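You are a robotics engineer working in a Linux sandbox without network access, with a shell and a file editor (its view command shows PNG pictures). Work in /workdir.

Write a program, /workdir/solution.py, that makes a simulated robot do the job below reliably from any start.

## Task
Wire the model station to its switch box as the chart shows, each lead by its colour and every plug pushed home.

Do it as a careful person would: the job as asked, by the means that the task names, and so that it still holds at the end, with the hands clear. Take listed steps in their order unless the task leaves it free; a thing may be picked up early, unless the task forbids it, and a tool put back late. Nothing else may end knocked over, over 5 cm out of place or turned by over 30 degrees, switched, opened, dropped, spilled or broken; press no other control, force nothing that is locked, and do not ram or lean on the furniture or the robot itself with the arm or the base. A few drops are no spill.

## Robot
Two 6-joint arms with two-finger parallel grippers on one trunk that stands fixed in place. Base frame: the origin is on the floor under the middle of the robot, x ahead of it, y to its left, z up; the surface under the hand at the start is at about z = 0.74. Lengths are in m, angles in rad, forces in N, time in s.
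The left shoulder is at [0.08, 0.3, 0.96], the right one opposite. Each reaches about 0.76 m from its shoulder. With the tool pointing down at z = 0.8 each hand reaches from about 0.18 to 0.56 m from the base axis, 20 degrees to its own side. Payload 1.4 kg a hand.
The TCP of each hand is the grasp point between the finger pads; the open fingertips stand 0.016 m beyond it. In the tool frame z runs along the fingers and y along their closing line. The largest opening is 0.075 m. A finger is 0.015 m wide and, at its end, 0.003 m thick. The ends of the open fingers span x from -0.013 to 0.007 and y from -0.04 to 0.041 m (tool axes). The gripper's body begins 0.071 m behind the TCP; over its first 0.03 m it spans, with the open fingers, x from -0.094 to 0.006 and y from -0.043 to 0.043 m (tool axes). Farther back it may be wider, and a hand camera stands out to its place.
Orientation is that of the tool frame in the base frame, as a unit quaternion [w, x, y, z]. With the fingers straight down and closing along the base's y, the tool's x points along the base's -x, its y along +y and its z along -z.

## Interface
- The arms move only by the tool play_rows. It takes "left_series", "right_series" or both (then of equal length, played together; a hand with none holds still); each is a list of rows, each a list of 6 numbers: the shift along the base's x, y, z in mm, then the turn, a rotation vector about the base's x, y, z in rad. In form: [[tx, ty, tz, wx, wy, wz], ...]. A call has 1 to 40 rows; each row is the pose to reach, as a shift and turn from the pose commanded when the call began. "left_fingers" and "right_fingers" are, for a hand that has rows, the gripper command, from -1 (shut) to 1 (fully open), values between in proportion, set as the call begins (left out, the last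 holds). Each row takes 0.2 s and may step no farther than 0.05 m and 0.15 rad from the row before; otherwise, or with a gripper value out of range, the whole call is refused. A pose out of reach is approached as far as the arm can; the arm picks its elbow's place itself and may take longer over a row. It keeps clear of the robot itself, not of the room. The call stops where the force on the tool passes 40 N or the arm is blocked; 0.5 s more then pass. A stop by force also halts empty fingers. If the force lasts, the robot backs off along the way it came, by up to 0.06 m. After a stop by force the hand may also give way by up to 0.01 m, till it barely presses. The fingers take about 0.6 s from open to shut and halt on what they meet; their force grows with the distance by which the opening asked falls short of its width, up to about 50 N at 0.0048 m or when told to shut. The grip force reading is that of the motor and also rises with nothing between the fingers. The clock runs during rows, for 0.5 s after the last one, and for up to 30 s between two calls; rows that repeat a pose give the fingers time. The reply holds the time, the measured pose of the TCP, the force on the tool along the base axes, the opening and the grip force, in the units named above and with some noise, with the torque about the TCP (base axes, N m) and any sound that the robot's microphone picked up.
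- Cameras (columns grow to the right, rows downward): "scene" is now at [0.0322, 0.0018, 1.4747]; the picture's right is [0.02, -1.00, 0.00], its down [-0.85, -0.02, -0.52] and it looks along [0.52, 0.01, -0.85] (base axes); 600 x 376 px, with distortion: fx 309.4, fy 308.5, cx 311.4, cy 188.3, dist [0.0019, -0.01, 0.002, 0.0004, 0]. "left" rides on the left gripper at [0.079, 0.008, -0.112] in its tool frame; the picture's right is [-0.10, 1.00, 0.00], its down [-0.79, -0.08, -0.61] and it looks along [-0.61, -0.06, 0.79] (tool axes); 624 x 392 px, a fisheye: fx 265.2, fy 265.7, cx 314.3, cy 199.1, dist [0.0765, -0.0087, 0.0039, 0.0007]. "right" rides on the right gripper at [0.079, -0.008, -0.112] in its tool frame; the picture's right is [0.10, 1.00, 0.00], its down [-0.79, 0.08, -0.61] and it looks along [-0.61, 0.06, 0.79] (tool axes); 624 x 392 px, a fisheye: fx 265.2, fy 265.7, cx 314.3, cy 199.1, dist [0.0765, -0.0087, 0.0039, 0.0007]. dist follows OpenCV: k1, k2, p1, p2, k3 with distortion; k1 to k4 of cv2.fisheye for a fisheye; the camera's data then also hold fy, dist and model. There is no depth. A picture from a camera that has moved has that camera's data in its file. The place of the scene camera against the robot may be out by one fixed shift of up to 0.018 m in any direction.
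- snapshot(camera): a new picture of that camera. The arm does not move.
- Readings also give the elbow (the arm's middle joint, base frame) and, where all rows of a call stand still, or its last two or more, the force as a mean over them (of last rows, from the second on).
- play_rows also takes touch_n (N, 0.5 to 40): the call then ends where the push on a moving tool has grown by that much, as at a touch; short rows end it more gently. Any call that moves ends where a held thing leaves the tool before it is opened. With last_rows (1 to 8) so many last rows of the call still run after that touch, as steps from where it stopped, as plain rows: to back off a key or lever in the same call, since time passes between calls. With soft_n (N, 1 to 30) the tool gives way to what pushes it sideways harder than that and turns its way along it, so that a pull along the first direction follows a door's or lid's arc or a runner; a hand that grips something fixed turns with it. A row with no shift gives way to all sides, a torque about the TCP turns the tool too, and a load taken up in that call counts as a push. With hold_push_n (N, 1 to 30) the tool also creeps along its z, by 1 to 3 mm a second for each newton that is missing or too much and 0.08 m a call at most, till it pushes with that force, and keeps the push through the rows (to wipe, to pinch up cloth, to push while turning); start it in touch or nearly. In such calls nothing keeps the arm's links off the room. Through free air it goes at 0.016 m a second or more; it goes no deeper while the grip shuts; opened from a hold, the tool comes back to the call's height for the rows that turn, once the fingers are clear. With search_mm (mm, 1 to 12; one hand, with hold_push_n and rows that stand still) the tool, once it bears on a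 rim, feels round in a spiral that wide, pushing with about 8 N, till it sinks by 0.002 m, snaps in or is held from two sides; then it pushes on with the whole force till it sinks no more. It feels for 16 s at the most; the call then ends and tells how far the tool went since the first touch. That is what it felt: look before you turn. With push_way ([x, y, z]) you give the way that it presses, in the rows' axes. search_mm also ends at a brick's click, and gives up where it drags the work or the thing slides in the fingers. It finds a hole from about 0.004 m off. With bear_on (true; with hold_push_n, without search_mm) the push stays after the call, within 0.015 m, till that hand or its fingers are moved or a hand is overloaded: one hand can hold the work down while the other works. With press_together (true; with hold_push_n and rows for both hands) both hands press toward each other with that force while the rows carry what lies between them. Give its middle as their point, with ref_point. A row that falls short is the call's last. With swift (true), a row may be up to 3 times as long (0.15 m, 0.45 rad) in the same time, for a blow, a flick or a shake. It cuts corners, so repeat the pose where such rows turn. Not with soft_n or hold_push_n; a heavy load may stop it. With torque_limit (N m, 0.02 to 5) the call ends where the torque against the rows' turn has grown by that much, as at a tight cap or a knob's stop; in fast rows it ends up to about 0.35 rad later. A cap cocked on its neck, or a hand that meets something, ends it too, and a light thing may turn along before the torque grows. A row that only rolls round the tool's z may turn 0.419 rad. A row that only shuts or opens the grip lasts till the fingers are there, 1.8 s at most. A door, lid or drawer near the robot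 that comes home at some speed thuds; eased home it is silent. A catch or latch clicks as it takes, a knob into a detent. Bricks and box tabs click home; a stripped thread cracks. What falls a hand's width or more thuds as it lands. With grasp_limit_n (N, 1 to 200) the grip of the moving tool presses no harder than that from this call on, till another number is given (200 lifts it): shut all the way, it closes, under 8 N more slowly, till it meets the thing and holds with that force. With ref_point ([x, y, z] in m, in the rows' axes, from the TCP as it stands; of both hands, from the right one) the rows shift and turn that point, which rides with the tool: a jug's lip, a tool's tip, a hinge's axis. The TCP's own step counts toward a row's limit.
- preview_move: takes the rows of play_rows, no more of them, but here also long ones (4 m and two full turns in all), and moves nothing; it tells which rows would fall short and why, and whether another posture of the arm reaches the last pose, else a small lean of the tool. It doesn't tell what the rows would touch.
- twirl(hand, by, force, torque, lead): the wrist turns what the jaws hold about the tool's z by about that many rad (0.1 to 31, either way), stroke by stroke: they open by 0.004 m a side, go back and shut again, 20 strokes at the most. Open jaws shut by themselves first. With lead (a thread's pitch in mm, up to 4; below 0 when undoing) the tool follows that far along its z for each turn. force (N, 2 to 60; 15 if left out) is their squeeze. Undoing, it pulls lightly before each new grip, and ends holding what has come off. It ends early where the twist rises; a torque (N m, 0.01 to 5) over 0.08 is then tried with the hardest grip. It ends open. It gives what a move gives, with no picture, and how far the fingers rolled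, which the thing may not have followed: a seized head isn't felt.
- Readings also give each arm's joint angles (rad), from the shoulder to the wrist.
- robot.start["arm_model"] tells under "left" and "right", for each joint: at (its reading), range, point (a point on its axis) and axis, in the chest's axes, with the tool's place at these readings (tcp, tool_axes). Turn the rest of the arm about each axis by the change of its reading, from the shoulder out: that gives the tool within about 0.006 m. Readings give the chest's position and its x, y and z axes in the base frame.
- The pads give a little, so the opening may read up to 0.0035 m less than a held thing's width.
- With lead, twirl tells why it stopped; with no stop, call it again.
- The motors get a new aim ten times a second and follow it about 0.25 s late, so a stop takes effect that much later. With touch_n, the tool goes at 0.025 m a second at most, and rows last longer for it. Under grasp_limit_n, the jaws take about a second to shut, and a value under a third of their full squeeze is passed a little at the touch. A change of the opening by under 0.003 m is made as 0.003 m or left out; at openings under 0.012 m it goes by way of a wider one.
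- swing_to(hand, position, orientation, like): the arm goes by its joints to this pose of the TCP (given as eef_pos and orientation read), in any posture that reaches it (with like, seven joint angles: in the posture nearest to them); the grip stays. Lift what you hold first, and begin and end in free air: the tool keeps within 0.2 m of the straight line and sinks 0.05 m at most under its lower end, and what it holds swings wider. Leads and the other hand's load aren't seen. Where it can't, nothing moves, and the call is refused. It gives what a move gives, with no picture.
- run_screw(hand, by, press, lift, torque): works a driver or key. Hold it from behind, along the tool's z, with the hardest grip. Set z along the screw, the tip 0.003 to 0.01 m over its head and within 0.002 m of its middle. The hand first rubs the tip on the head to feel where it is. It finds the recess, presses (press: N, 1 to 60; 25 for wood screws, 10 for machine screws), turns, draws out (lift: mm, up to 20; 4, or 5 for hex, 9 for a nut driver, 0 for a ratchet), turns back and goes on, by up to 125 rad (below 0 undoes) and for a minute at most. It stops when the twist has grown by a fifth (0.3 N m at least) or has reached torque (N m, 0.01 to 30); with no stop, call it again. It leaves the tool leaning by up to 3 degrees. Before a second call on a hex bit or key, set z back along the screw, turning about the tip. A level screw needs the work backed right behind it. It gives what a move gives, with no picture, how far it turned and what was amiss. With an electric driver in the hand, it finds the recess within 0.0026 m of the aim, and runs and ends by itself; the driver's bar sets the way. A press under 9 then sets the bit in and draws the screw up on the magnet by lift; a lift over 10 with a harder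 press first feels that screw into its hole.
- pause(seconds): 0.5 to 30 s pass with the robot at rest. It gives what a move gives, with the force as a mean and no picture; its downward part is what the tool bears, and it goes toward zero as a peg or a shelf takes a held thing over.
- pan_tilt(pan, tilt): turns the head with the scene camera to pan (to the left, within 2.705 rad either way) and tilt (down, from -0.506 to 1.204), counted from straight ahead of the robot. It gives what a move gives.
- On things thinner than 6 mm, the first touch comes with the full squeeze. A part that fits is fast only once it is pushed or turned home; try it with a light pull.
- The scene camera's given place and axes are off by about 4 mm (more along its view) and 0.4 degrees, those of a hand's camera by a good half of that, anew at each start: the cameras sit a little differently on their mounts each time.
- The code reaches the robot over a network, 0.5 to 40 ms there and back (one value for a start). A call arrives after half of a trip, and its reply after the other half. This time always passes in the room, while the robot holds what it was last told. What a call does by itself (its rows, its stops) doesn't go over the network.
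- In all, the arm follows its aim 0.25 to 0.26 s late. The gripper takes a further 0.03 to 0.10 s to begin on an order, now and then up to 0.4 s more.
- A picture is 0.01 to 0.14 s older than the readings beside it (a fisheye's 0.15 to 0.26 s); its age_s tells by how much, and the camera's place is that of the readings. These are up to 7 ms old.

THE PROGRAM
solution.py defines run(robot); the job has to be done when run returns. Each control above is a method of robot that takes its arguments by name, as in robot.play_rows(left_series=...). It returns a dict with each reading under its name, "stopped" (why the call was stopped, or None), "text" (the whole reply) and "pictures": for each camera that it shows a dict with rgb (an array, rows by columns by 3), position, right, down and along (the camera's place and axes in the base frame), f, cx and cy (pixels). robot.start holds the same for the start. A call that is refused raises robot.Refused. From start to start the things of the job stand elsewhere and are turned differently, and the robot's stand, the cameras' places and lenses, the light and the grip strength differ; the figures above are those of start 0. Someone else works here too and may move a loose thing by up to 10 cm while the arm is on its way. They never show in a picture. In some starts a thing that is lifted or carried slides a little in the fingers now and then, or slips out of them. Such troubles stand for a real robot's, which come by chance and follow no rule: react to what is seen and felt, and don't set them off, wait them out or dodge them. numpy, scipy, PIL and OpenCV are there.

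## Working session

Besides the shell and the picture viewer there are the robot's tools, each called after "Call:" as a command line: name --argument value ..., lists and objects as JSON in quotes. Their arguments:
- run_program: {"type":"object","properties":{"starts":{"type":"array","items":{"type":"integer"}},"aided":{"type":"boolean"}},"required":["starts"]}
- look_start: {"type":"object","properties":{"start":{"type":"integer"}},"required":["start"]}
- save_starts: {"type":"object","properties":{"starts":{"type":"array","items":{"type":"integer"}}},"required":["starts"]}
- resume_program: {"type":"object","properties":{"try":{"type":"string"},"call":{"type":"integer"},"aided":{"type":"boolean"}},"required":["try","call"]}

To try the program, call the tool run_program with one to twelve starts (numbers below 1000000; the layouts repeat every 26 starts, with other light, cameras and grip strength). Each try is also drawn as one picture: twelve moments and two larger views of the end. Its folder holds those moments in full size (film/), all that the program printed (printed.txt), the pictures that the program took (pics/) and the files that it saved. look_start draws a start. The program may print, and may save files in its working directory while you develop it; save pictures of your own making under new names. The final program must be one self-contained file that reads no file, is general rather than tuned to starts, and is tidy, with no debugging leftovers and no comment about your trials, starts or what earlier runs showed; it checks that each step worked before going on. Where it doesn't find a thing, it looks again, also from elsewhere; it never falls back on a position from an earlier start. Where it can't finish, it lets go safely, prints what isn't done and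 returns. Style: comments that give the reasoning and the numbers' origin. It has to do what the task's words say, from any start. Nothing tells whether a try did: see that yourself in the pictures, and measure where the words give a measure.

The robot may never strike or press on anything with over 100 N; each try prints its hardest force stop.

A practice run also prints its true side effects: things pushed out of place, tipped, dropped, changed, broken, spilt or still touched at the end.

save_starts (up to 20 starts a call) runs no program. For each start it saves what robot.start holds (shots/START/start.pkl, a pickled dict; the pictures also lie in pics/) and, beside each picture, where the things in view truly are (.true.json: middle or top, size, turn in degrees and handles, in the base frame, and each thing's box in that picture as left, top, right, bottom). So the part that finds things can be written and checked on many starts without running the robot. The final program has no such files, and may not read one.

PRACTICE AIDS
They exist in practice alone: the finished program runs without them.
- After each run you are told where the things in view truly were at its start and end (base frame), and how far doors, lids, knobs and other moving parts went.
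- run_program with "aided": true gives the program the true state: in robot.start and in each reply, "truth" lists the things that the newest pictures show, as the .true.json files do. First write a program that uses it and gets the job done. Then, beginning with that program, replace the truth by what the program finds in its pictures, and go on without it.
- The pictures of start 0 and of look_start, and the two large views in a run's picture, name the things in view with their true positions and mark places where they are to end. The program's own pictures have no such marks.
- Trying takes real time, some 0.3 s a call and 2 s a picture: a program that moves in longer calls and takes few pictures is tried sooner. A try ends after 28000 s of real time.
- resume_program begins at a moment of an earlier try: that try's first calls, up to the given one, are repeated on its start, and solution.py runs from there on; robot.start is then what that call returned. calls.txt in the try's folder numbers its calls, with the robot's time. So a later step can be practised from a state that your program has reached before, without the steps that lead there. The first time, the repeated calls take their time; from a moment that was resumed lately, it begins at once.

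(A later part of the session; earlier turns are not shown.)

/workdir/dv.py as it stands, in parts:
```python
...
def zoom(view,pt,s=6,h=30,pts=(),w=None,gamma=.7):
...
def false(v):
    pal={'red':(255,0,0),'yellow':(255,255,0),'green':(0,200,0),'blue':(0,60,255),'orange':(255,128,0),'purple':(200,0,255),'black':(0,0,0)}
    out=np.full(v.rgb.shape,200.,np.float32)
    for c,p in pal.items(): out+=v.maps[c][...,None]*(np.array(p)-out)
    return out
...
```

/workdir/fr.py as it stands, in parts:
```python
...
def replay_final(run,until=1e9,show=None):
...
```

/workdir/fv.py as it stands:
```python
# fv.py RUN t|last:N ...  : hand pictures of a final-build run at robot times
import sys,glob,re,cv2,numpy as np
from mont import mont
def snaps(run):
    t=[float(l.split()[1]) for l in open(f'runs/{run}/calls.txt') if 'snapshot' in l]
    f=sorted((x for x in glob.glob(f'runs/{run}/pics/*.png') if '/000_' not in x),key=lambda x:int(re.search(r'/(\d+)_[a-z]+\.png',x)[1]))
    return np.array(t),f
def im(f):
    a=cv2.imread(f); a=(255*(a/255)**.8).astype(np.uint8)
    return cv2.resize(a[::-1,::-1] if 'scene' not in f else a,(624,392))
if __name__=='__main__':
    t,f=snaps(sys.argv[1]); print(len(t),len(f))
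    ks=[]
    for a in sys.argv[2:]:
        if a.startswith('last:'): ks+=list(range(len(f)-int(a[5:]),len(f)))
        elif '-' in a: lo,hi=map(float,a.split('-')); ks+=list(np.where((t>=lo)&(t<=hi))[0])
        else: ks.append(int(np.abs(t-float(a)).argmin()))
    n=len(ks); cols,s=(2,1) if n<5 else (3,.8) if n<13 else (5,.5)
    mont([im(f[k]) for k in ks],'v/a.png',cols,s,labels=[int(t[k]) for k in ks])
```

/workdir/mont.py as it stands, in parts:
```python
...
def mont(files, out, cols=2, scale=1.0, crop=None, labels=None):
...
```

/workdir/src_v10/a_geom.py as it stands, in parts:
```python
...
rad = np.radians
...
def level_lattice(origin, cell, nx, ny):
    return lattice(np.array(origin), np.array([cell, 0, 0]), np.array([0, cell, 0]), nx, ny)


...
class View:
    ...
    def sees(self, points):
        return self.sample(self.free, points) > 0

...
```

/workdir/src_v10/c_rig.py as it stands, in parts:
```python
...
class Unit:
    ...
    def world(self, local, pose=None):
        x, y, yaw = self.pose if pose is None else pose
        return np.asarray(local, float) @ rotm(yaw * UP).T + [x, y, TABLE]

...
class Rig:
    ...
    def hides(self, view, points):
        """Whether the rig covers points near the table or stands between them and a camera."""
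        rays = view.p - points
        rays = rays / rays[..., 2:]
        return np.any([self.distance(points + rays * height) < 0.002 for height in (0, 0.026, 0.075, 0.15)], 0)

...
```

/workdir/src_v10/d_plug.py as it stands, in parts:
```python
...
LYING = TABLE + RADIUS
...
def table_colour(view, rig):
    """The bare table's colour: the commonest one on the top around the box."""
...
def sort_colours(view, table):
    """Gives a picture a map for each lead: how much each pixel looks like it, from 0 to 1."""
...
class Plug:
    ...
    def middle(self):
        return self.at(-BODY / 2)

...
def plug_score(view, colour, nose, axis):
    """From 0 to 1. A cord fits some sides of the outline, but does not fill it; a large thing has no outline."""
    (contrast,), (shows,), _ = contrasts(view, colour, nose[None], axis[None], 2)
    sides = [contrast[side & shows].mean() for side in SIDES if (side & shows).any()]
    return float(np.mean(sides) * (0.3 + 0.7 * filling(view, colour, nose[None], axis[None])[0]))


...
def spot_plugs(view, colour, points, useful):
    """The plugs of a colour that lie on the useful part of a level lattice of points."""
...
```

View /workdir/v/c.png

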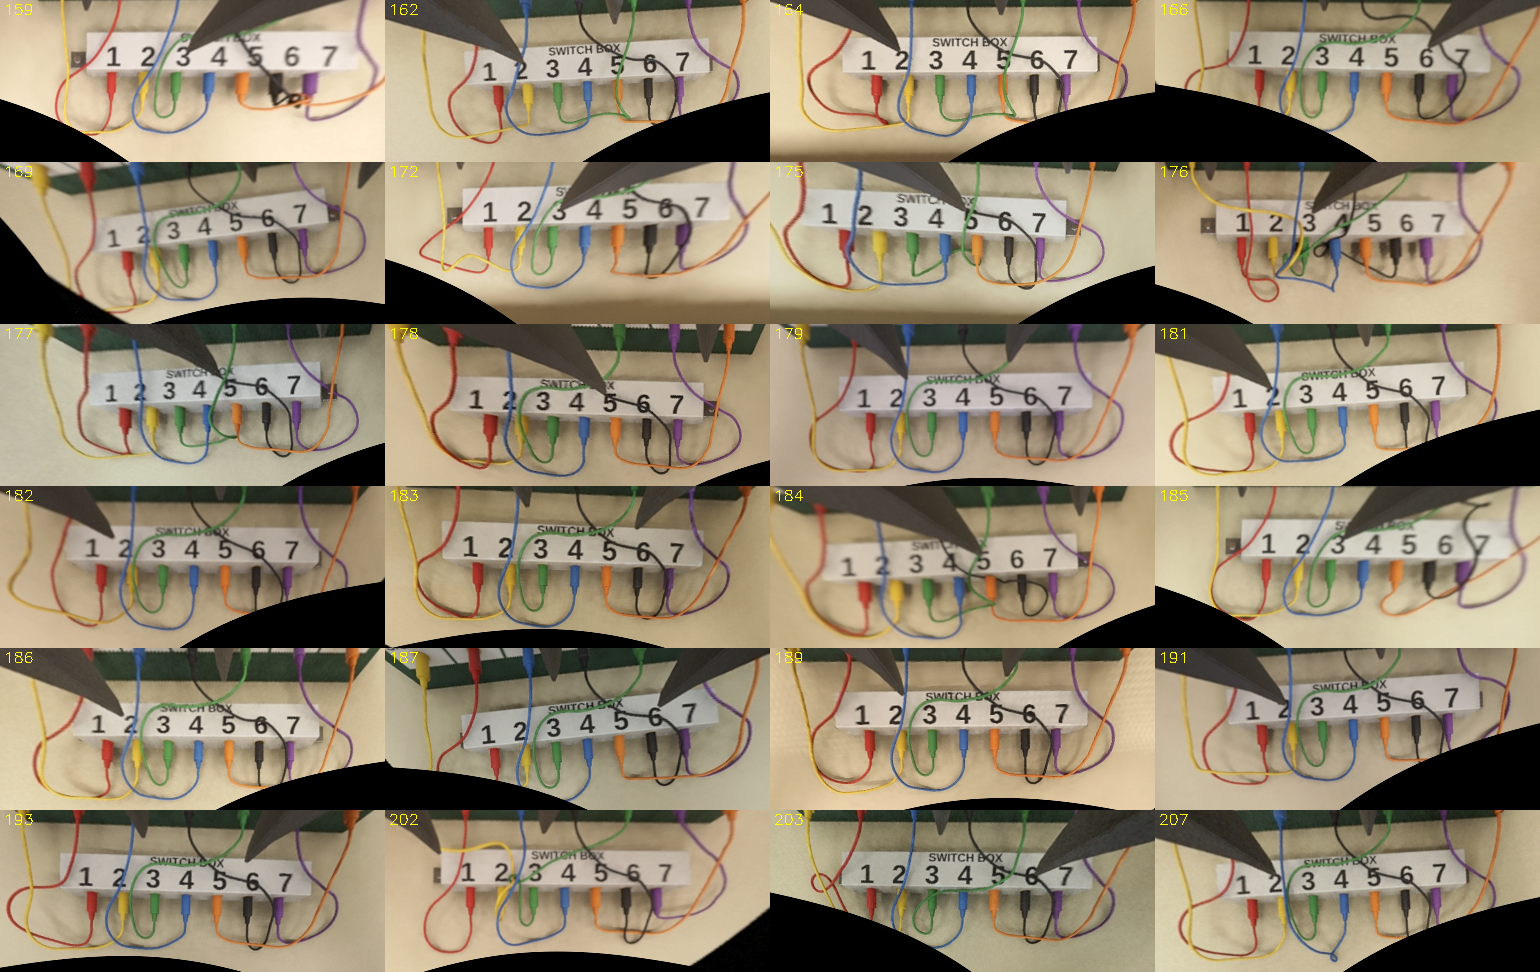

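View /workdir/v/a.png

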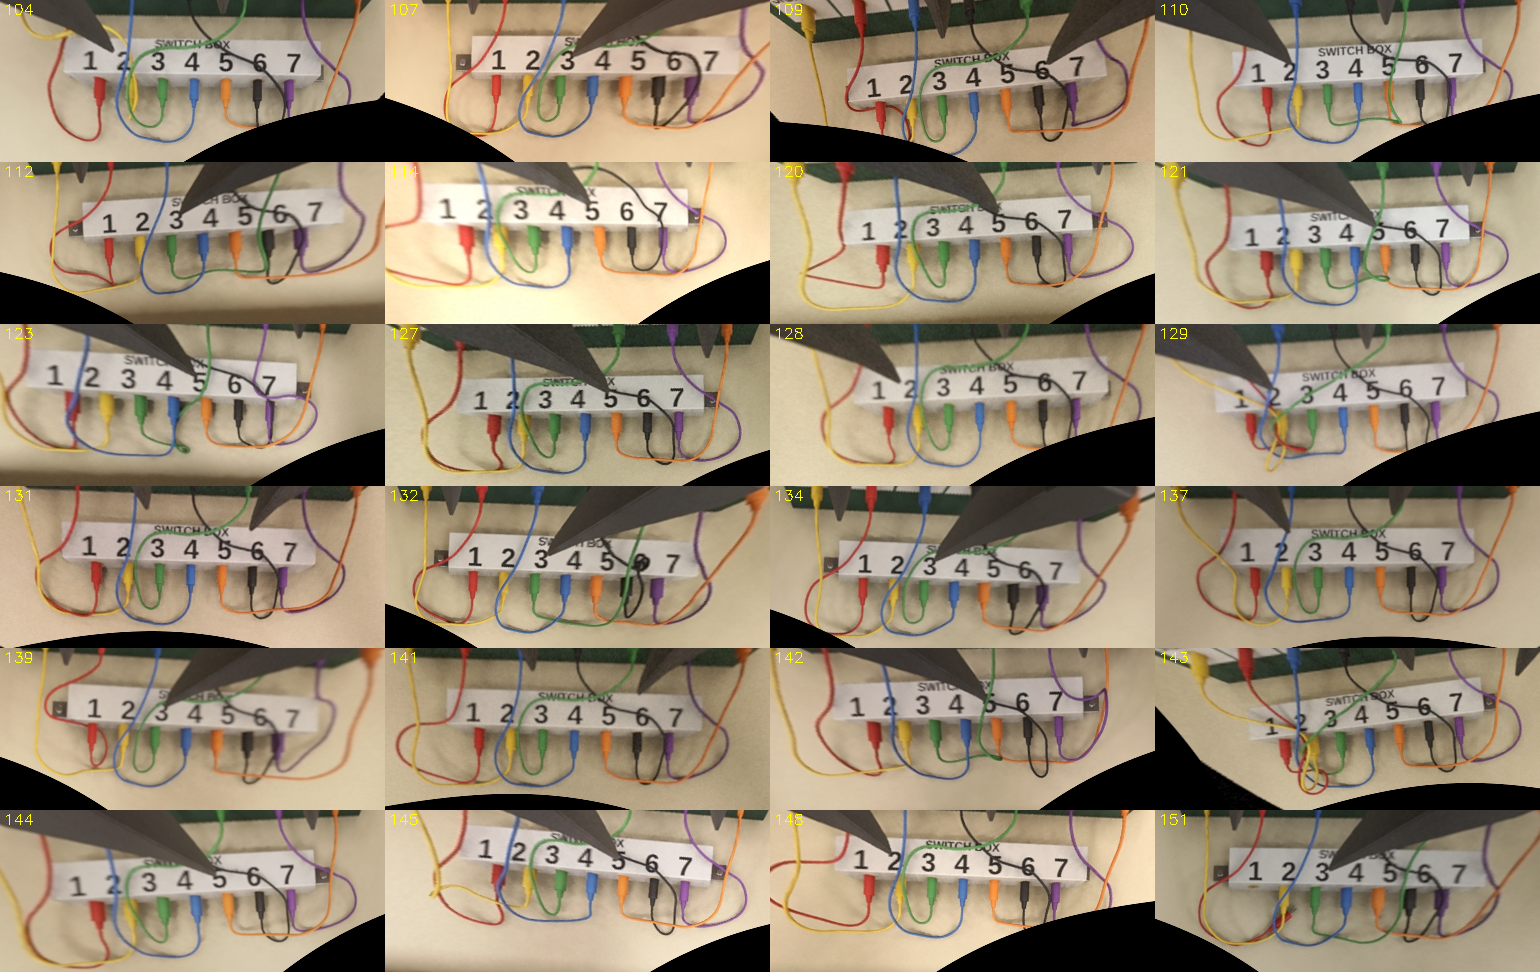

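```bash
cd /workdir && python fv.py 028_start202 280-420; cat src/d_plug.py | sed -n 1,175p
```

```text
354 354

# ---------------------------------------------------------------- plugs

PIN, BODY, CONE, RADIUS = 0.014, 0.024, 0.012, 0.006  # a plug's parts, measured in close pictures
LYING = TABLE + RADIUS
# Points of a plug's outline: place along the axis, radius, degrees round the rim (0 is the front's middle).
RIMS = np.array([(s, RADIUS, a) for a in (90, -90) for s in np.linspace(-BODY, 0, 6)]
                + [(0, RADIUS, a) for a in (-65, -45, -28, -10, 10, 28, 45, 65)]
                + [(-BODY, RADIUS, a) for a in (115, -115, 135, -135, 152, -152)]
                + [(-BODY - f * CONE, 0.0044 - 0.0018 * f, a) for f in (0.35, 0.6, 0.85) for a in (90, -90)])
SIDES = np.repeat(np.eye(4, dtype=bool), [6, 6, 8, 12], 1)  # which of them are the two flanks, the nose and the tail
NEUTRAL = 0.3  # the contrast counted for a hidden point, which speaks neither for a pose nor against it
# Colours are logarithms of the shares of the table's colour, which cancels the camera's cast. Light that comes off
# the beige table, as in shadows, shifts the second of these two coordinates only.
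CHROMA = np.array([[0.56, -0.795, 0.235], [0.297, 0.094, -0.391]])
# Each lead's hue in that plane and half the way to its nearest neighbour's (degrees).
HUES = {"purple": (-12, 22), "red": (26, 20), "orange": (68, 22), "yellow": (112, 22), "green": (176, 32),
        "blue": (254, 38)}


def table_colour(view, rig):
    """The bare table's colour: the commonest one on the top around the box."""
    points = rig.box.world(level_lattice([-0.14, -0.45, 0], 0.006, 55, 150))
    seen = view.sample(view.rgb, points)[view.sees(points)]
    if len(seen):  # it is light, and warmer than grey
        seen = seen[(seen[:, 0] > 0.6 * np.percentile(seen[:, 0], 80)) & (seen[:, 2] < 0.9 * seen[:, 0])]
    return np.median(seen, 0) if len(seen) > 100 else None


def sort_colours(view, table):
    """Gives a picture a map for each lead: how much each pixel looks like it, from 0 to 1."""
    view.shares = ((cv2.GaussianBlur(view.rgb, (0, 0), 0.6) + 3) / (table + 3)).astype(np.float32)
    logs = np.log(view.shares)
    pink, warm = np.moveaxis(logs @ CHROMA.T.astype(np.float32), -1, 0)
    dark = np.maximum(-logs.max(-1), 0)
    # Without colour is all from white and black, at -0.08, to the bare table, which grows warmer the darker it is.
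    shade = 0.11 * dark
    warmer = warm - np.clip(warm, -0.08, shade)
    # Leads have a strength of 0.4 or more, and a third of that where a pixel is half table.
    vivid = np.clip((np.hypot(pink, warmer) - 0.04) / 0.18, 0, 1)
    hue = np.arctan2((warm + warmer) / 2, pink)
    for colour, (own, width) in HUES.items():
        off = np.degrees(np.abs(wrap(hue - np.float32(rad(own)))))
        view.maps[colour] = vivid * np.clip((width - off) / 10 + 0.5, 0, 1)
    # A black plug is 0.2 colder than a shadow that is as dark. Closing fills in its highlight.
    black = (np.clip((cv2.GaussianBlur(shade - warm, (0, 0), 0.6) - 0.05) / 0.1, 0, 1) * np.clip(dark / 0.25 - 1, 0, 1)
             * np.clip(2 - 4 * cv2.GaussianBlur(vivid, (0, 0), 1), 0, 1))
    view.maps["black"] = cv2.morphologyEx(black, cv2.MORPH_CLOSE, np.ones((5, 5)))
    view.clutter = np.clip(np.maximum(vivid, view.maps["black"]) / 0.25 - 1.6, 0, 1)


class Plug:
    """nose is the middle of the body's front, axis points along the pin."""

    def __init__(self, nose, axis, score=0.0):
        self.nose, self.axis, self.score = np.array(nose, float), unit(axis), score
        self.crowding, self.seen, self.plans = {}, -1, {}

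    @property
    def yaw(self):
        return np.arctan2(self.axis[1], self.axis[0])

    @property
    def pitch(self):
        return np.arcsin(self.axis[2])

    def at(self, ahead):
        return self.nose + np.multiply.outer(ahead, self.axis)

    @property
    def middle(self):
        return self.at(-BODY / 2)

    def reversed(self):
        return Plug(self.at(-BODY), -self.axis)

    def moved(self, p, R):
        return Plug(R @ self.nose + p, R @ self.axis, self.score)

    def seen_from(self, p, R):
        return Plug(R.T @ (self.nose - p), R.T @ self.axis, self.score)


def lying(middle, yaw):
    """A plug flat on the table."""
    return Plug(np.r_[middle[:2], LYING] + heading(yaw) * BODY / 2, heading(yaw))


def outline(view, noses, axes):
    """Points on the outlines of plugs as a camera sees them, the outward directions there, and which show."""
    rays = unit(noses - axes * BODY / 2 - view.p)
    cos = (rays * axes).sum(-1)[:, None]
    side = unit(np.cross(axes, rays))
    ahead = unit(axes - cos * rays)
    cos, sin = np.abs(cos), np.sqrt(1 - cos ** 2)
    along, radius, angle = RIMS[:, 0], RIMS[:, 1], rad(RIMS[:, 2])
    across, forward = radius * np.sin(angle), radius * np.cos(angle) * cos
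    points = (noses[:, None] + along[:, None] * axes[:, None] + across[:, None] * side[:, None]
              + forward[..., None] * ahead[:, None])
    square = np.abs(np.cos(angle)) < 0.01
    out = unit((np.where(square, 1, cos + 0.15) * np.sin(angle))[..., None] * side[:, None]
               + np.cos(angle)[:, None] * ahead[:, None])
    # The cone hides the middle of the rear rim, unless the rim hides the cone.
    behind = (-BODY - along) * sin - forward
    shows = np.where(along < -BODY, behind > RADIUS * cos * 0.9,
                     (along > -BODY) | square | (np.abs(across) > 0.0042) | (RADIUS * cos > 0.6 * CONE * sin))
    return points, out, shows


def rest_height(pitch):
    """Of the middle of a plug that its springy cord tips over its rim, or farther onto its pin or tail."""
    cos, sin = np.cos(pitch), np.abs(np.sin(pitch))
    return np.maximum(RADIUS * cos + BODY / 2 * sin, 0.002 * cos + (BODY / 2 + PIN) * sin)


def contrasts(view, colour, noses, axes, blur, swell=0.0):
    """For points on each pose's outline: how much more of the colour lies just inside than just outside, whether the
    plug itself lets the point show, and how much of another lead lies there, whose edge it might be."""
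    points, out, shows = outline(view, noses, axes)
    step = np.minimum(blur * np.linalg.norm(noses - view.p, axis=1) / view.f[0], 0.7 * RADIUS)[:, None, None]
    pixels = view.project([points + (swell - step) * out, points + (swell + step) * out])
    share = view.pick(view.maps[colour], pixels)
    return (np.where(view.pick(view.free, pixels).all(0), share[0] - share[1], NEUTRAL), shows,
            np.maximum(view.pick(view.clutter, pixels) - 2 * share, 0).max(0))


def filling(view, colour, noses, axes):
    """How much of each pose's body has the colour."""
    side = unit(np.cross(axes, noses - view.p))
    along, across = (x.reshape(-1, 1) for x in np.meshgrid(np.linspace(-0.02, -0.004, 4), [-0.0035, 0, 0.0035]))
    return view.sample(view.maps[colour], noses[:, None] + along * axes[:, None] + across * side[:, None]).mean(1)


def outline_scores(view, colour, noses, axes, blur, swell, shows):
    contrast, showing, covered = contrasts(view, colour, noses, axes, blur, swell)
    counts = (showing if shows is None else shows) * (1 - covered)
    return 0.75 * ((contrast - NEUTRAL) * counts).mean(1) + 0.25 * filling(view, colour, noses, axes)


def plug_score(view, colour, nose, axis):
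    """From 0 to 1. A cord fits some sides of the outline, but does not fill it; a large thing has no outline."""
    (contrast,), (shows,), _ = contrasts(view, colour, nose[None], axis[None], 2)
    sides = [contrast[side & shows].mean() for side in SIDES if (side & shows).any()]
    return float(np.mean(sides) * (0.3 + 0.7 * filling(view, colour, nose[None], axis[None])[0]))


def fit_plug(views, colour, guess, search, trust=None):
    """Fits a plug's pose to pictures by sampling poses and closing in on the best ones.

    search and trust are spreads about the guess: along, sideways, up (m), yaw, pitch (rad). The first is where to
    look; the second what is known beforehand, which settles what one picture cannot show, such as the distance.
    """
    random = np.random.default_rng(0)
    # Colour bleeds over an edge by up to a pixel. A sixth unknown takes that up, lest the plug seem nearer or longer.
    search = np.r_[search, 0.0002]
    trust = search * 4 if trust is None else np.r_[trust, 0.0008]
    frame = rotm(-guess.yaw * UP)

    def poses(x):
        pitch = guess.pitch + x[:, 4]
        axes = heading(guess.yaw + x[:, 3], pitch)
        rise = rest_height(pitch) - rest_height(guess.pitch)
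        return guess.middle + x[:, :3] @ frame + rise[:, None] * UP + axes * BODY / 2, axes

    mean, spread, shows = np.zeros(6), np.diag(search ** 2), {}
    for blur, count in ((4, 1500), (3, 600), (2.5, 400), (2, 300)) + ((1.4, 300),) * 5:
        root = np.linalg.cholesky(spread + 1e-14 * np.eye(6))
        x = np.vstack([mean, mean + random.standard_normal((count, 6)) @ root.T])
        if blur < 2 and not shows:
            shows = {view: outline(view, *poses(x[:1]))[2].repeat(count + 1, 0) for view in views}
        scores = sum(outline_scores(view, colour, *poses(x), blur, x[:, 5:, None], shows.get(view)) for view in views)
        best = x[np.argsort(0.01 * ((x / trust) ** 2).sum(1) - scores)[:24]]
        mean, spread = best.mean(0), 2 * np.cov(best.T) + 0.02 * np.diag(np.diag(spread))
    nose, axis = poses(mean[None])
    return Plug(nose[0], axis[0], np.mean([plug_score(view, colour, nose[0], axis[0]) for view in views]))
```

View /workdir/v/a.png

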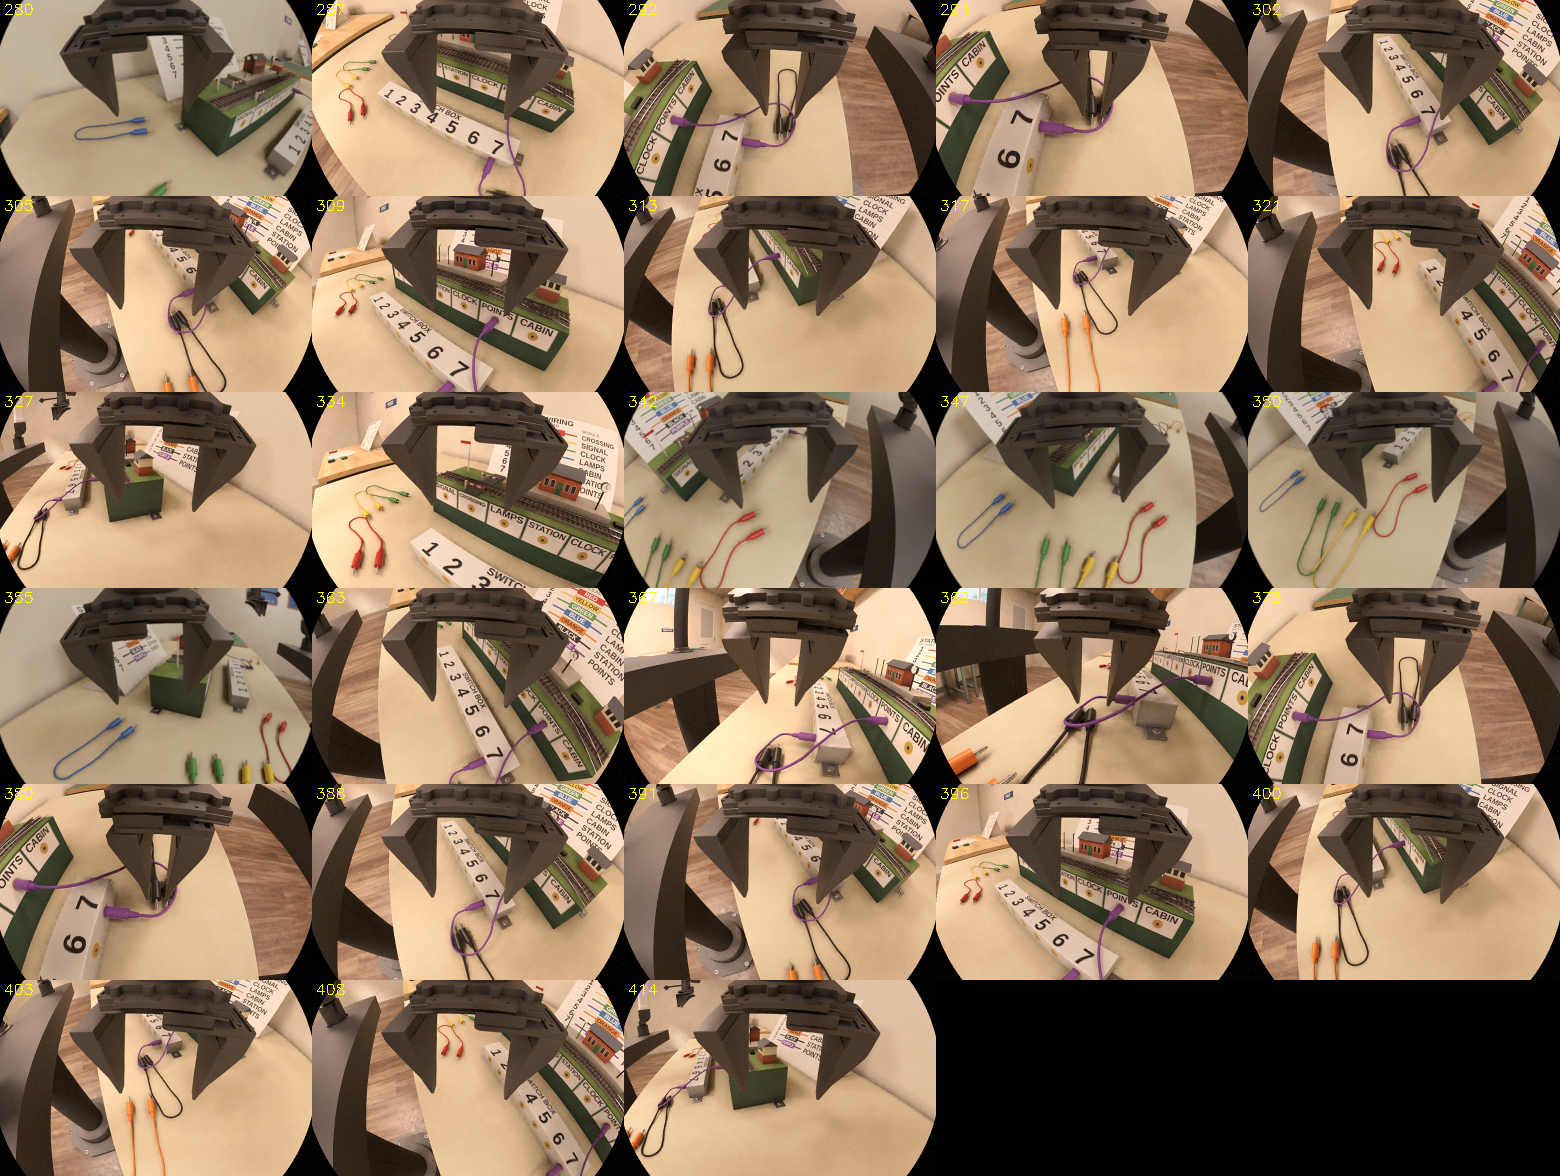

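Call:
save_starts --starts '[202,184]'

```text
shots/202: start.pkl, pics/000_scene.true.json, pics/000_right.true.json, pics/000_left.true.json
shots/184: start.pkl, pics/000_scene.true.json, pics/000_right.true.json, pics/000_left.true.json
```

```bash
cd /workdir && python fv.py 028_start202 50-215; sed -n 175,250p src/d_plug.py; cat fr.py
```

```text
354 354
    return Plug(nose[0], axis[0], np.mean([plug_score(view, colour, nose[0], axis[0]) for view in views]))


def tail_evidence(view, colour, plug):
    """Colour behind a plug, where its cone must be, less colour where its bare pin must be."""
    share, beyond = view.maps[colour], np.linspace(0.004, 0.016, 7)
    return float(view.sample(share, plug.at(-BODY - beyond)).mean() - view.sample(share, plug.at(beyond)).mean())


def fit_either_way(view, colour, guess, search, trust=None, bias=0.0):
    """Fits a plug as guessed and turned end for end, which wins only if it is better by bias."""
    both = [fit_plug([view], colour, way, search, trust) for way in (guess, guess.reversed())]
    merits = [plug.score + 0.3 * tail_evidence(view, colour, plug) for plug in both]
    return both[int(merits[1] > merits[0] + bias)]


def spot_plugs(view, colour, points, useful):
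    """The plugs of a colour that lie on the useful part of a level lattice of points."""
    cell, half = points[0, 1, 0] - points[0, 0, 0], 14
    share = view.sample(view.maps[colour], points)
    share[~view.sees(points)] = 0.4 if colour == "black" else 0
    x, y = np.meshgrid(*[np.arange(-half, half + 1) * cell] * 2)
    yaws = rad(np.arange(0, 180, 15))
    fits = []
    for yaw in yaws:
        along, across = np.abs(x * np.cos(yaw) + y * np.sin(yaw)), np.abs(y * np.cos(yaw) - x * np.sin(yaw))
        body = (along < BODY / 2) & (across < RADIUS - 0.001)
        flanks = (along < BODY / 2 + 0.004) & (across > RADIUS + 0.002) & (across < RADIUS + 0.007)
        ends = (along > BODY / 2 + 0.006) & (along < BODY / 2 + 0.012) & (across < RADIUS + 0.002)
        kernel = body / body.sum() - 0.7 * flanks / flanks.sum() - 0.3 * ends / ends.sum()
        fits.append(cv2.filter2D(share, -1, kernel.astype(np.float32)))
    best = np.max(fits, 0) * useful
    peaks = np.argwhere((best > 0.33) & (best == cv2.dilate(best.astype(np.float64), np.ones((7, 7)))))
    plugs = []
    for j, i in sorted(peaks, key=lambda peak: -best[tuple(peak)])[:5]:
        guess = lying(points[j, i], yaws[np.argmax([fit[j, i] for fit in fits])])
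        plug = fit_either_way(view, colour, guess, (0.003, 0.002, 1e-4, 0.15, 1e-3))
        if colour == "black":  # much else is black, but is larger or has no cord
            ring = plug.middle + 0.026 * heading(rad(np.arange(0, 360, 10)))
            plug.score -= (2 * max(view.sample(view.maps[colour] * view.free, ring).mean() - 0.06, 0)
                           + 0.5 * max(1 - view.sample((1 - view.clutter) * view.free, ring).mean() - 0.3, 0)
                           + max(0.3 - tail_evidence(view, colour, plug), 0))
        plugs.append(plug)
    return [plug for plug in plugs if plug.score > 0.4]


def find_held(view, colour, plug):
    """Moves a held plug across its axis, and pitches it, until both its rims fit the picture of that hand's camera."""
    logs = np.log(view.shares + 0.1)
    # The fingers' shade and the face's sheen wash the colour out. What is left of its hue counts, and that every
    # lead is dark in at least one channel.
    own = -logs.max(-1) if colour == "black" else 1.5 * logs @ (heading(rad(HUES[colour][0]))[:2] @ CHROMA)
    own = (own - np.log(view.shares.min(-1) + 0.3)).astype(np.float32)
    back = unit(view.p - plug.nose)
    top = unit(back - plug.axis * (back @ plug.axis))
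    side = np.cross(top, plug.axis)

    def edges(image, middles, arc):
        """Inside less outside along rims, arc degrees to each side of the top."""
        angles = rad(np.linspace(-arc, arc, 31))[:, None]
        out = np.cos(angles) * top + np.sin(angles) * side
        return np.subtract(*(view.sample(image, middles + (RADIUS + off) * out) for off in (-0.0008, 0.0008)))

    # The fingers keep it centred to about a millimetre, and hide its front rim from about 50 degrees on.
    asides, rises = np.linspace(-0.00125, 0.00125, 11), np.linspace(-0.008, 0.008, 65)
    noses = (plug.nose + asides[:, None, None] * side + rises[:, None] * top).reshape(-1, 1, 3)
    steps = edges(own, noses, 50)
    beyond = view.sample(view.maps[colour], noses + np.linspace(0.008, 0.01, 5)[:, None] * top)
    front = (np.tanh(steps / 0.2) + 0.3 * steps).mean(1) - beyond.mean(1)
    rear = np.tanh(np.linalg.norm(edges(logs, noses - (BODY + 0.0005) * plug.axis, 150), axis=-1) / 0.4).mean(1)
    plain = -back @ plug.axis > np.cos(rad(28))  # only from nearly behind does the rear rim tell the pitch
    pitches, shifts = np.arctan((rises[:, None] - rises) / BODY), (rises[:, None] + rises) / 2
    score = front.reshape(11, 65, 1) + plain * rear.reshape(11, 1, 65) - 2 * pitches ** 2 - (shifts / 0.01) ** 2
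    i, j, k = np.unravel_index(score.argmax(), score.shape)
    pitch = pitches[j, k] if plain and abs(pitches[j, k]) > rad(2) else 0.0  # it errs by about a degree
    return Plug(plug.nose + asides[i] * side + rises[j] * top, heading(plug.yaw, plug.pitch + pitch))
# offline replay of the tracking for a final-build run (needs shots/START/start.pkl)
from dv import *
from fv import snaps
def replay_final(run,until=1e9,show=None):
    st=pickle.load(open(f'shots/{run.split("start")[1]}/start.pkl','rb'))
    class R_: start=st
    arms=[Arm(R_,'left'),Arm(R_,'right')]; rig=Rig(arms)
    mount={}
    for a in arms:
        v=View(st['pictures'][a.side]); p,R=a.chain.pose(a.q); mount[a.side]=(R.T@(v.p-p),R.T@v.R)
    t,f=snaps(run)
    L=[l.split() for l in open(f'runs/{run}/calls.txt')]; idx=[i for i,l in enumerate(L) if l[3]=='snapshot']
    good={'left':0,'right':0}; learned=False; out=[]
    for k,x in enumerate(f):
        if t[k]>until: break
        d=json.load(open(x[:-3]+'json')); d['rgb']=cv2.imread(x)[...,::-1]; v=View(d)
        side=x.split('_')[-1][:-4]
        if side=='scene': rig.set(rig.locate(v)[0]); continue
        a=arms[side=='right']; mp,mR=mount[side]; R=v.R@mR.T; q=a.chain.solve(v.p-R@mp,R)
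        if q is None: continue
        a.q=q; d6=lambda j: 0<j<len(idx) and idx[j]-idx[j-1]==6
        touch=d6(k) and d6(k+1); a.gap=0.011 if d6(k) or d6(k+1) else 0.028 if v.p[2]<0.93 or not learned else 0.075
        a.place(v)
        for fg in a.fingers(): v.cover(fg,2)
        v.free[int(.74*392):,125:499]=0
        before=a.pose()[0]; rest=a.rest; v.p0,v.R0=v.p,v.R
        ok=(rig.track(a,v,learn=not touch) if good[side] else rig.lock(a,v))
        v.ok,v.t,v.arm,v.state=ok,t[k],a,rig.state; out.append(v)
        if show and show[0]<=t[k]<=show[1]: print(int(t[k]),side,'T'*touch,ok,getattr(v,'fit',None),np.round((a.pose()[0]-before)*1000,1),np.round(a.pose()[0],4),np.round(rig.box.pose,4))
        if touch: a.rest=rest
        if ok and not learned:
            good[side]+=1; rig.gather(v)
            if good['right']==6: rig.learn(); learned=True
    return rig,out
if __name__=='__main__':
    replay_final(sys.argv[1],float(sys.argv[3]),(float(sys.argv[2]),float(sys.argv[3])))
```

View /workdir/v/a.png

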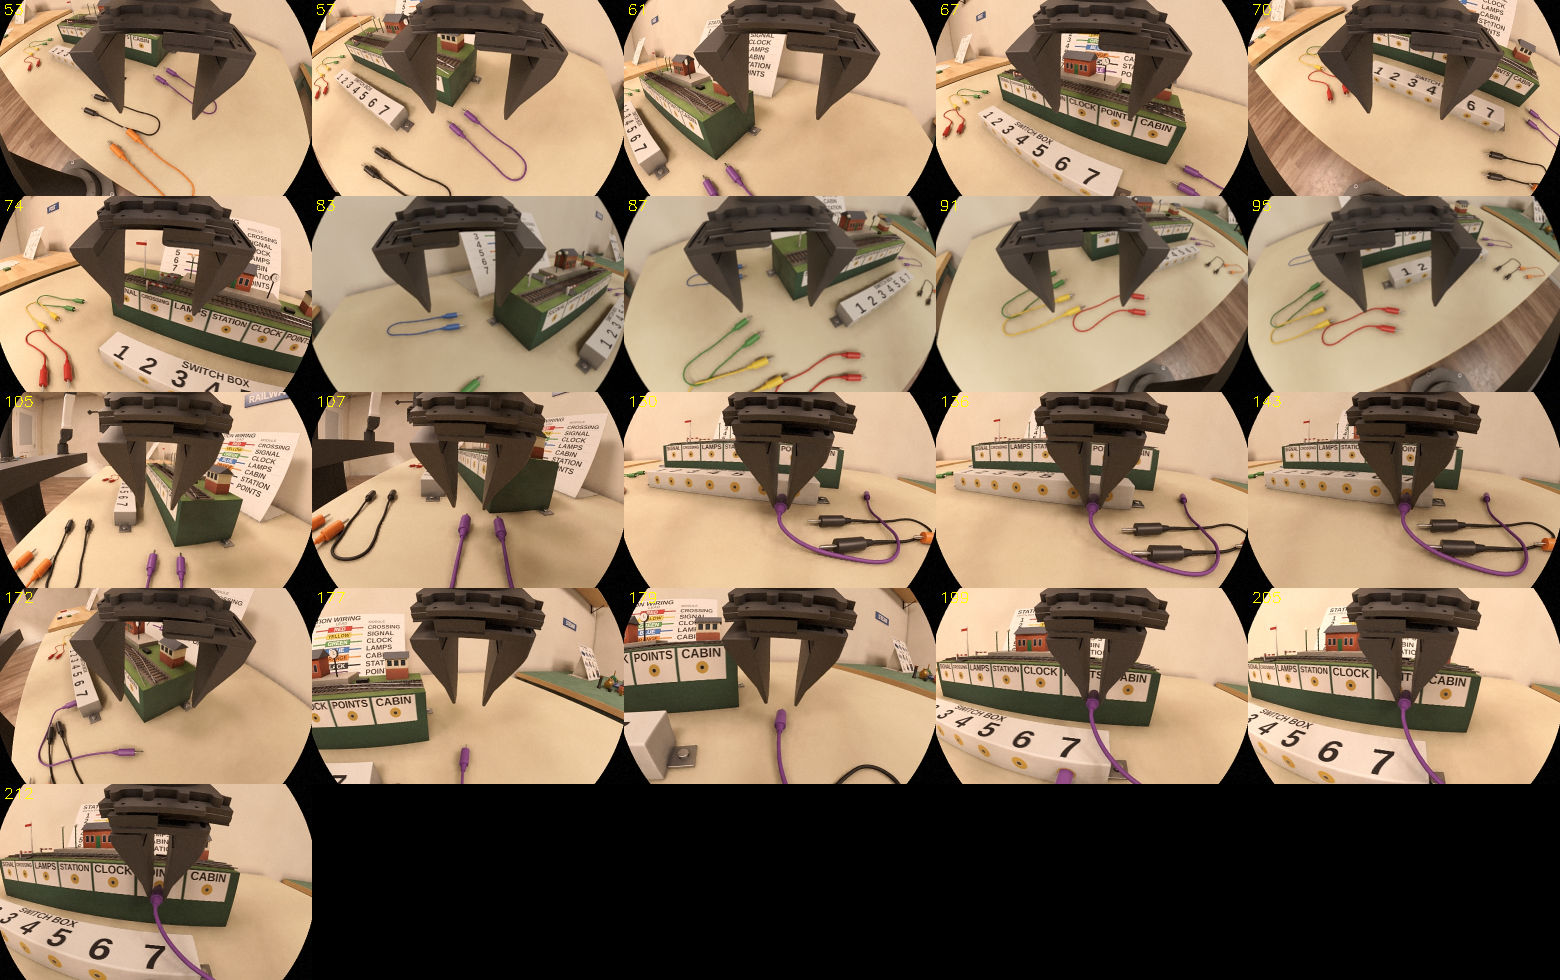

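```bash
cd /workdir && cat > t121.py <<'E'
from fr import *
rig,V=replay_final(sys.argv[1],float(sys.argv[2]))
ims=[];labs=[];tint=None
for v in V:
    t=table_colour(v,rig); tint=tint if t is None else t
    v.table=tint
    if int(v.t) in map(int,sys.argv[3:]):
        sort_colours(v,tint)
        pts=level_lattice(np.r_[rig.box.world([-.2,-.45,0])[:2],LYING],0.002,250,250)
        rays=v.p-pts; ln=np.linalg.norm(rays,axis=-1)
        useful=(rays[...,2]>np.sin(rad(25))*ln)&(ln<.4)&v.sees(pts)&~rig.hides(v,pts)
        P=spot_plugs(v,'black',pts,useful)
        print(int(v.t),tint,[(p.middle[:2].round(3),round(np.degrees(p.yaw)),round(p.score,2),round(plug_score(v,'black',p.nose,p.axis),2)) for p in P])
        c=np.array([0.365,-0.225,LYING])
        ims.append(zoom(v,c,4,40)); rgb=v.rgb; v.rgb=false(v); ims.append(zoom(v,c,4,40,gamma=1)); v.rgb=rgb; labs+=[int(v.t)]*2
mont(ims,'v/a.png',4,1,labels=labs)
pickle.dump([(v.rgb.astype(np.uint8),v.p,v.R,v.f,v.c,v.k,v.free,v.table,v.t) for v in V if v.t>50],open('v/202.pkl','wb'))
E
python t121.py 028_start202 320 53 57 70 105 172 302 305 317
```

```text
53 [226.9629 183.     134.3867] []
57 [235.5669 189.7334 140.1416] [(array([ 0.326, -0.229]), 98, np.float64(0.59), 0.59), (array([ 0.366, -0.226]), 96, np.float64(0.57), 0.57)]
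70 [222.2051 178.6367 133.54  ] [(array([ 0.325, -0.229]), 95, np.float64(0.42), 0.42)]
105 [239.125  193.481  145.9062] []
172 [226.4688 183.2617 136.1504] [(array([ 0.345, -0.227]), 80, np.float64(0.41), 0.68), (array([ 0.366, -0.224]), 97, np.float64(0.46), 0.63)]
302 [194.4062 153.7461 115.0557] [(array([ 0.349, -0.228]), 86, np.float64(0.5), 0.54), (array([ 0.364, -0.224]), 97, np.float64(0.61), 0.61)]
305 [214.0859 168.1777 123.    ] [(array([ 0.364, -0.223]), 95, np.float64(0.48), 0.51)]
317 [218.4531 172.6055 125.625 ] []
```

View /workdir/v/a.png

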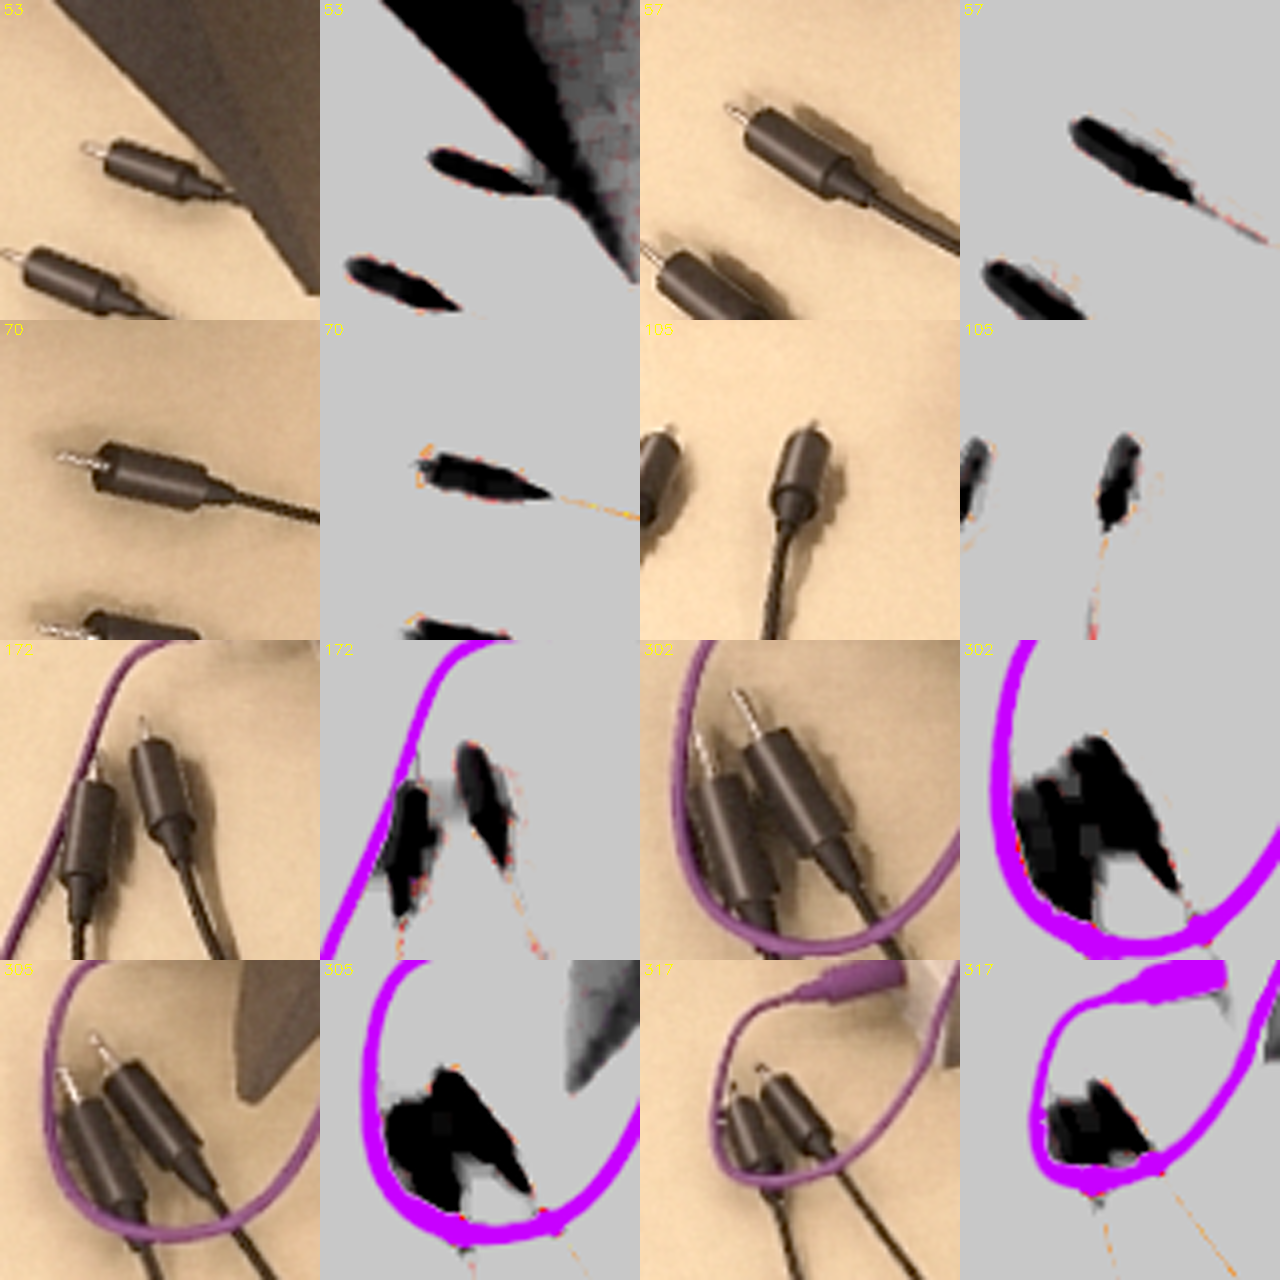

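```bash
cd /workdir && nproc; free -g | head -2; cat src/y_dev.py; cat t53.py | head -40; sed -n 40,70p dv.py
```

```text
2
               total        used        free      shared  buff/cache   available
Mem:               3           0           3           0           0           3


LOG = []
def TRACE(arm, q):
    LOG.append(("move", arm.side, q.copy(), arm.q.copy(), len(arm.robot.calls) - 1))
    r = arm.reply
    if r["stopped"] or "out of reach" in r["text"]:
        print("STOP", len(arm.robot.calls), [l for l in r["text"].split("\n") if "stopped" in l or "reach" in l])
def SEEN(job, arm, v):
    v.call = len(job.robot.calls) - 1
    LOG.append(("view", "", arm.side, v.call, v.p, v.R, arm.pose(), arm.gap, job.tints[arm], job.robot.last.get("truth"), job.rig.state, v.tracked, getattr(v, "fit", None)))
def HELD(job, arm, v, colour, held, tag):
    LOG.append(("held", tag, colour, v.call, held.nose.copy(), held.axis.copy()))
def NOTE(*a):
    def f(x):
        if isinstance(x, (float, np.floating)): return "%.4g" % x
        if isinstance(x, (list, tuple)): return "(" + " ".join(f(y) for y in x) + ")"
        if isinstance(x, np.ndarray): return "[" + " ".join(("%.4f" if np.abs(x).max() < 1.001 else "%.1f") % y for y in x) + "]"
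        return str(x)
    print(len(_REC[0].calls), *[f(x) for x in a], flush=True)
def _truth(job, colour):
    return [(np.array(t["centre"]), t["tilt"]) for t in job.robot.last.get("truth") or [] if colour + " plug" in t["name"]] or ""
Job.truth = _truth
_REC = []
from dv import *
from multiprocessing import Pool
cv2.setNumThreads(1)
exec(open('src/e_job.py').read())
inst,PX=pickle.load(open('inst.pkl','rb')); cons=pickle.load(open('cons2.pkl','rb'))
got=[]
def NOTE(*a):
    if a[0]=='spot': got.append(a[1:])
def work(run):
    st,C,L=load(run); out=[]
    class R_: start=st
    j=Job(R_)
    for l in [l for l in L if l[0]=='view'][int(sys.argv[1])::2]:
        v=logview(C,l); j.rig.state=l[10]; got.clear()
        c=v.p+(v.R[:,2]*1.0-v.R[:,1]*.4)*.2
        for col in WIRING: j.loose[col]=[]
        j.spot(v,list(WIRING),c,0.5)
        for col in WIRING:
            G=[(np.array([x,y,LYING]),heading(rad(yaw))) for x,y,yaw,*_ in cons[run][col]]
            for p in j.loose[col]:
                e,a=min((np.linalg.norm(m-p.middle),a@p.axis) for m,a in G)
                out.append(('fp' if e>.013 else 'flip' if a<.9 else 'ok',run,l[3],col,p.nose,p.axis,p.score,p.seen,p.crowding['body',WIDE],e))
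            for i in inst:
                if i[:3]==(run,l[3],col):
                    q=Plug(i[3],i[4])
                    if np.abs(q.middle-c)[:2].max()<.22 and not any(np.linalg.norm(p.middle-q.middle)<.012 for p in j.loose[col]): out.append(('miss',run,l[3],col,q.nose,q.axis,i[5],0,0,0))
    return out
if __name__=='__main__':
    R=sum(Pool(2).map(work,list(cons)),[]); pickle.dump(R,open('res.pkl','wb'))
    for col in WIRING:
        print(col,*[(k,len(s),np.percentile(s,[0,5,50,100]).round(2).tolist()) for k in ('ok','flip','fp','miss') for s in [[r[6] for r in R if r[3]==col and r[0]==k]] if s])
    class R_: start=st
    j=g['Job'](R_); j.rig=Rig(j.arms); j.rig.state=[l for l in L if l[0]=='view' and l[3]<=call][-1][10]
    return j,C,L
def replay(run,call):
    """job with litter and loose plugs as at that call"""
    import re
    j,C,L=job_at(run,call)
    for s in open(sorted(glob.glob(f'runs/{run}'))[-1]+'/dev.txt'):
        m=re.match(r'(\d+) (grip \((\w+) (\d)\)|eased)',s)
        if m and int(m[1])<=call:
            if m[3]: pl=(m[3],int(m[4]))
            else: j.seated.add(pl)
    import os
    f=f'/tmp/rp_{run}_{call}.pkl'
    if os.path.exists(f):
        j.litter,j.loose,j.handled=pickle.load(open(f,'rb')); return j,C,L
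    for l in L:
        if l[0]=='view' and l[3]<=call and l[7]>.06:
            v=logview(C,l); j.overlook=lambda *a,**k:v
            d=v.hand[1]@np.array([-np.sin(rad(15)),0,np.cos(rad(15))]); j.handled+=1
            j.survey(v.p+d*(LYING-v.p[2])/d[2])
    del j.overlook
    pickle.dump((j.litter,j.loose,j.handled),open(f,'wb'))
    return j,C,L
```

```bash
cd /workdir && grep -n webp src/z_rec.py; ls runs/023_start131/pics | grep png | sort -n | head -24 | tr '\n' ' '; grep -E "spot black|grip \(black|^[0-9]+ (hover|plug)" runs/023_start131/dev.txt | head -24
```

```text
16:                    cv2.imwrite(f"im{len(s.calls):05d}.webp", np.asarray(p["rgb"], np.uint8)[..., ::-1], [cv2.IMWRITE_WEBP_QUALITY, 101])
000_left.png 000_right.png 000_scene.png 004_scene.png 007_left.png 009_left.png 012_left.png 014_left.png 017_left.png 019_left.png 023_right.png 026_right.png 028_right.png 030_right.png 033_right.png 035_right.png 038_right.png 040_right.png 043_right.png 045_right.png 048_right.png 050_right.png 054_left.png 057_left.png 31 spot black (([0.4122 -0.2823 0.7460] 49 0.75 0 0))
33 spot black (([0.4100 -0.2863 0.7460] 50 0.77 0 0) ([0.3801 -0.2601 0.7460] 50 0.75 0 0))
35 spot black (([0.3801 -0.2594 0.7460] 51 0.79 0 0) ([0.4107 -0.2843 0.7460] 51 0.74 0 0))
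37 spot black ()
39 spot black ()
41 spot black (([0.3817 -0.2561 0.7462] 56 0.69 -1 0))
44 spot black ()
46 spot black ()
48 spot black ()
50 spot black ()
52 spot black ()
55 hover [0.5070 -0.2965 0.7460] [-0.2891 0.9573 -0.0001] 0.9968
57 plug [0.5055 -0.2905 0.7395] [107.1 4.9] -7.489 0.9642 
109 spot black (([0.3811 -0.2601 0.7460] 50 0.58 -1 1.2) ([0.4119 -0.2839 0.7460] 51 0.84 1 0))
111 hover [0.4604 -0.2972 0.7460] [0.7339 -0.6792 0.0001] 0.9991
113 plug [0.4612 -0.2977 0.7447] [-43.8 3.0] -1.892 0.9881 
161 spot black (([0.4114 -0.2811 0.7460] 53 0.78 2 0) ([0.3820 -0.2559 0.7460] 50 0.79 2 0))
161 grip (black 0) black right body 0.008 [35.0 0.0 0.0] True [0.3820 -0.2559 0.7460] 50 (0 0 0 0 0 0) hoist
163 hover [0.3808 -0.2557 0.7460] [0.6327 0.7744 0.0000] 0.9553
165 plug [0.3803 -0.2549 0.7452] [50.8 4.4] -1.73 0.7252 
229 spot black (([0.4227 -0.2977 0.7460] -49 0.69 3 0))
229 grip (black 1) black right body 0.008 [35.0 0.0 0.0] True [0.4227 -0.2977 0.7460] -49 (0 0 0 0 0 0) 
231 hover [0.4225 -0.3010 0.7460] [0.6331 -0.7741 -0.0001] 0.8852
233 plug [0.4245 -0.3030 0.7424] [-51.0 8.6] -5.352 0.8439 
```

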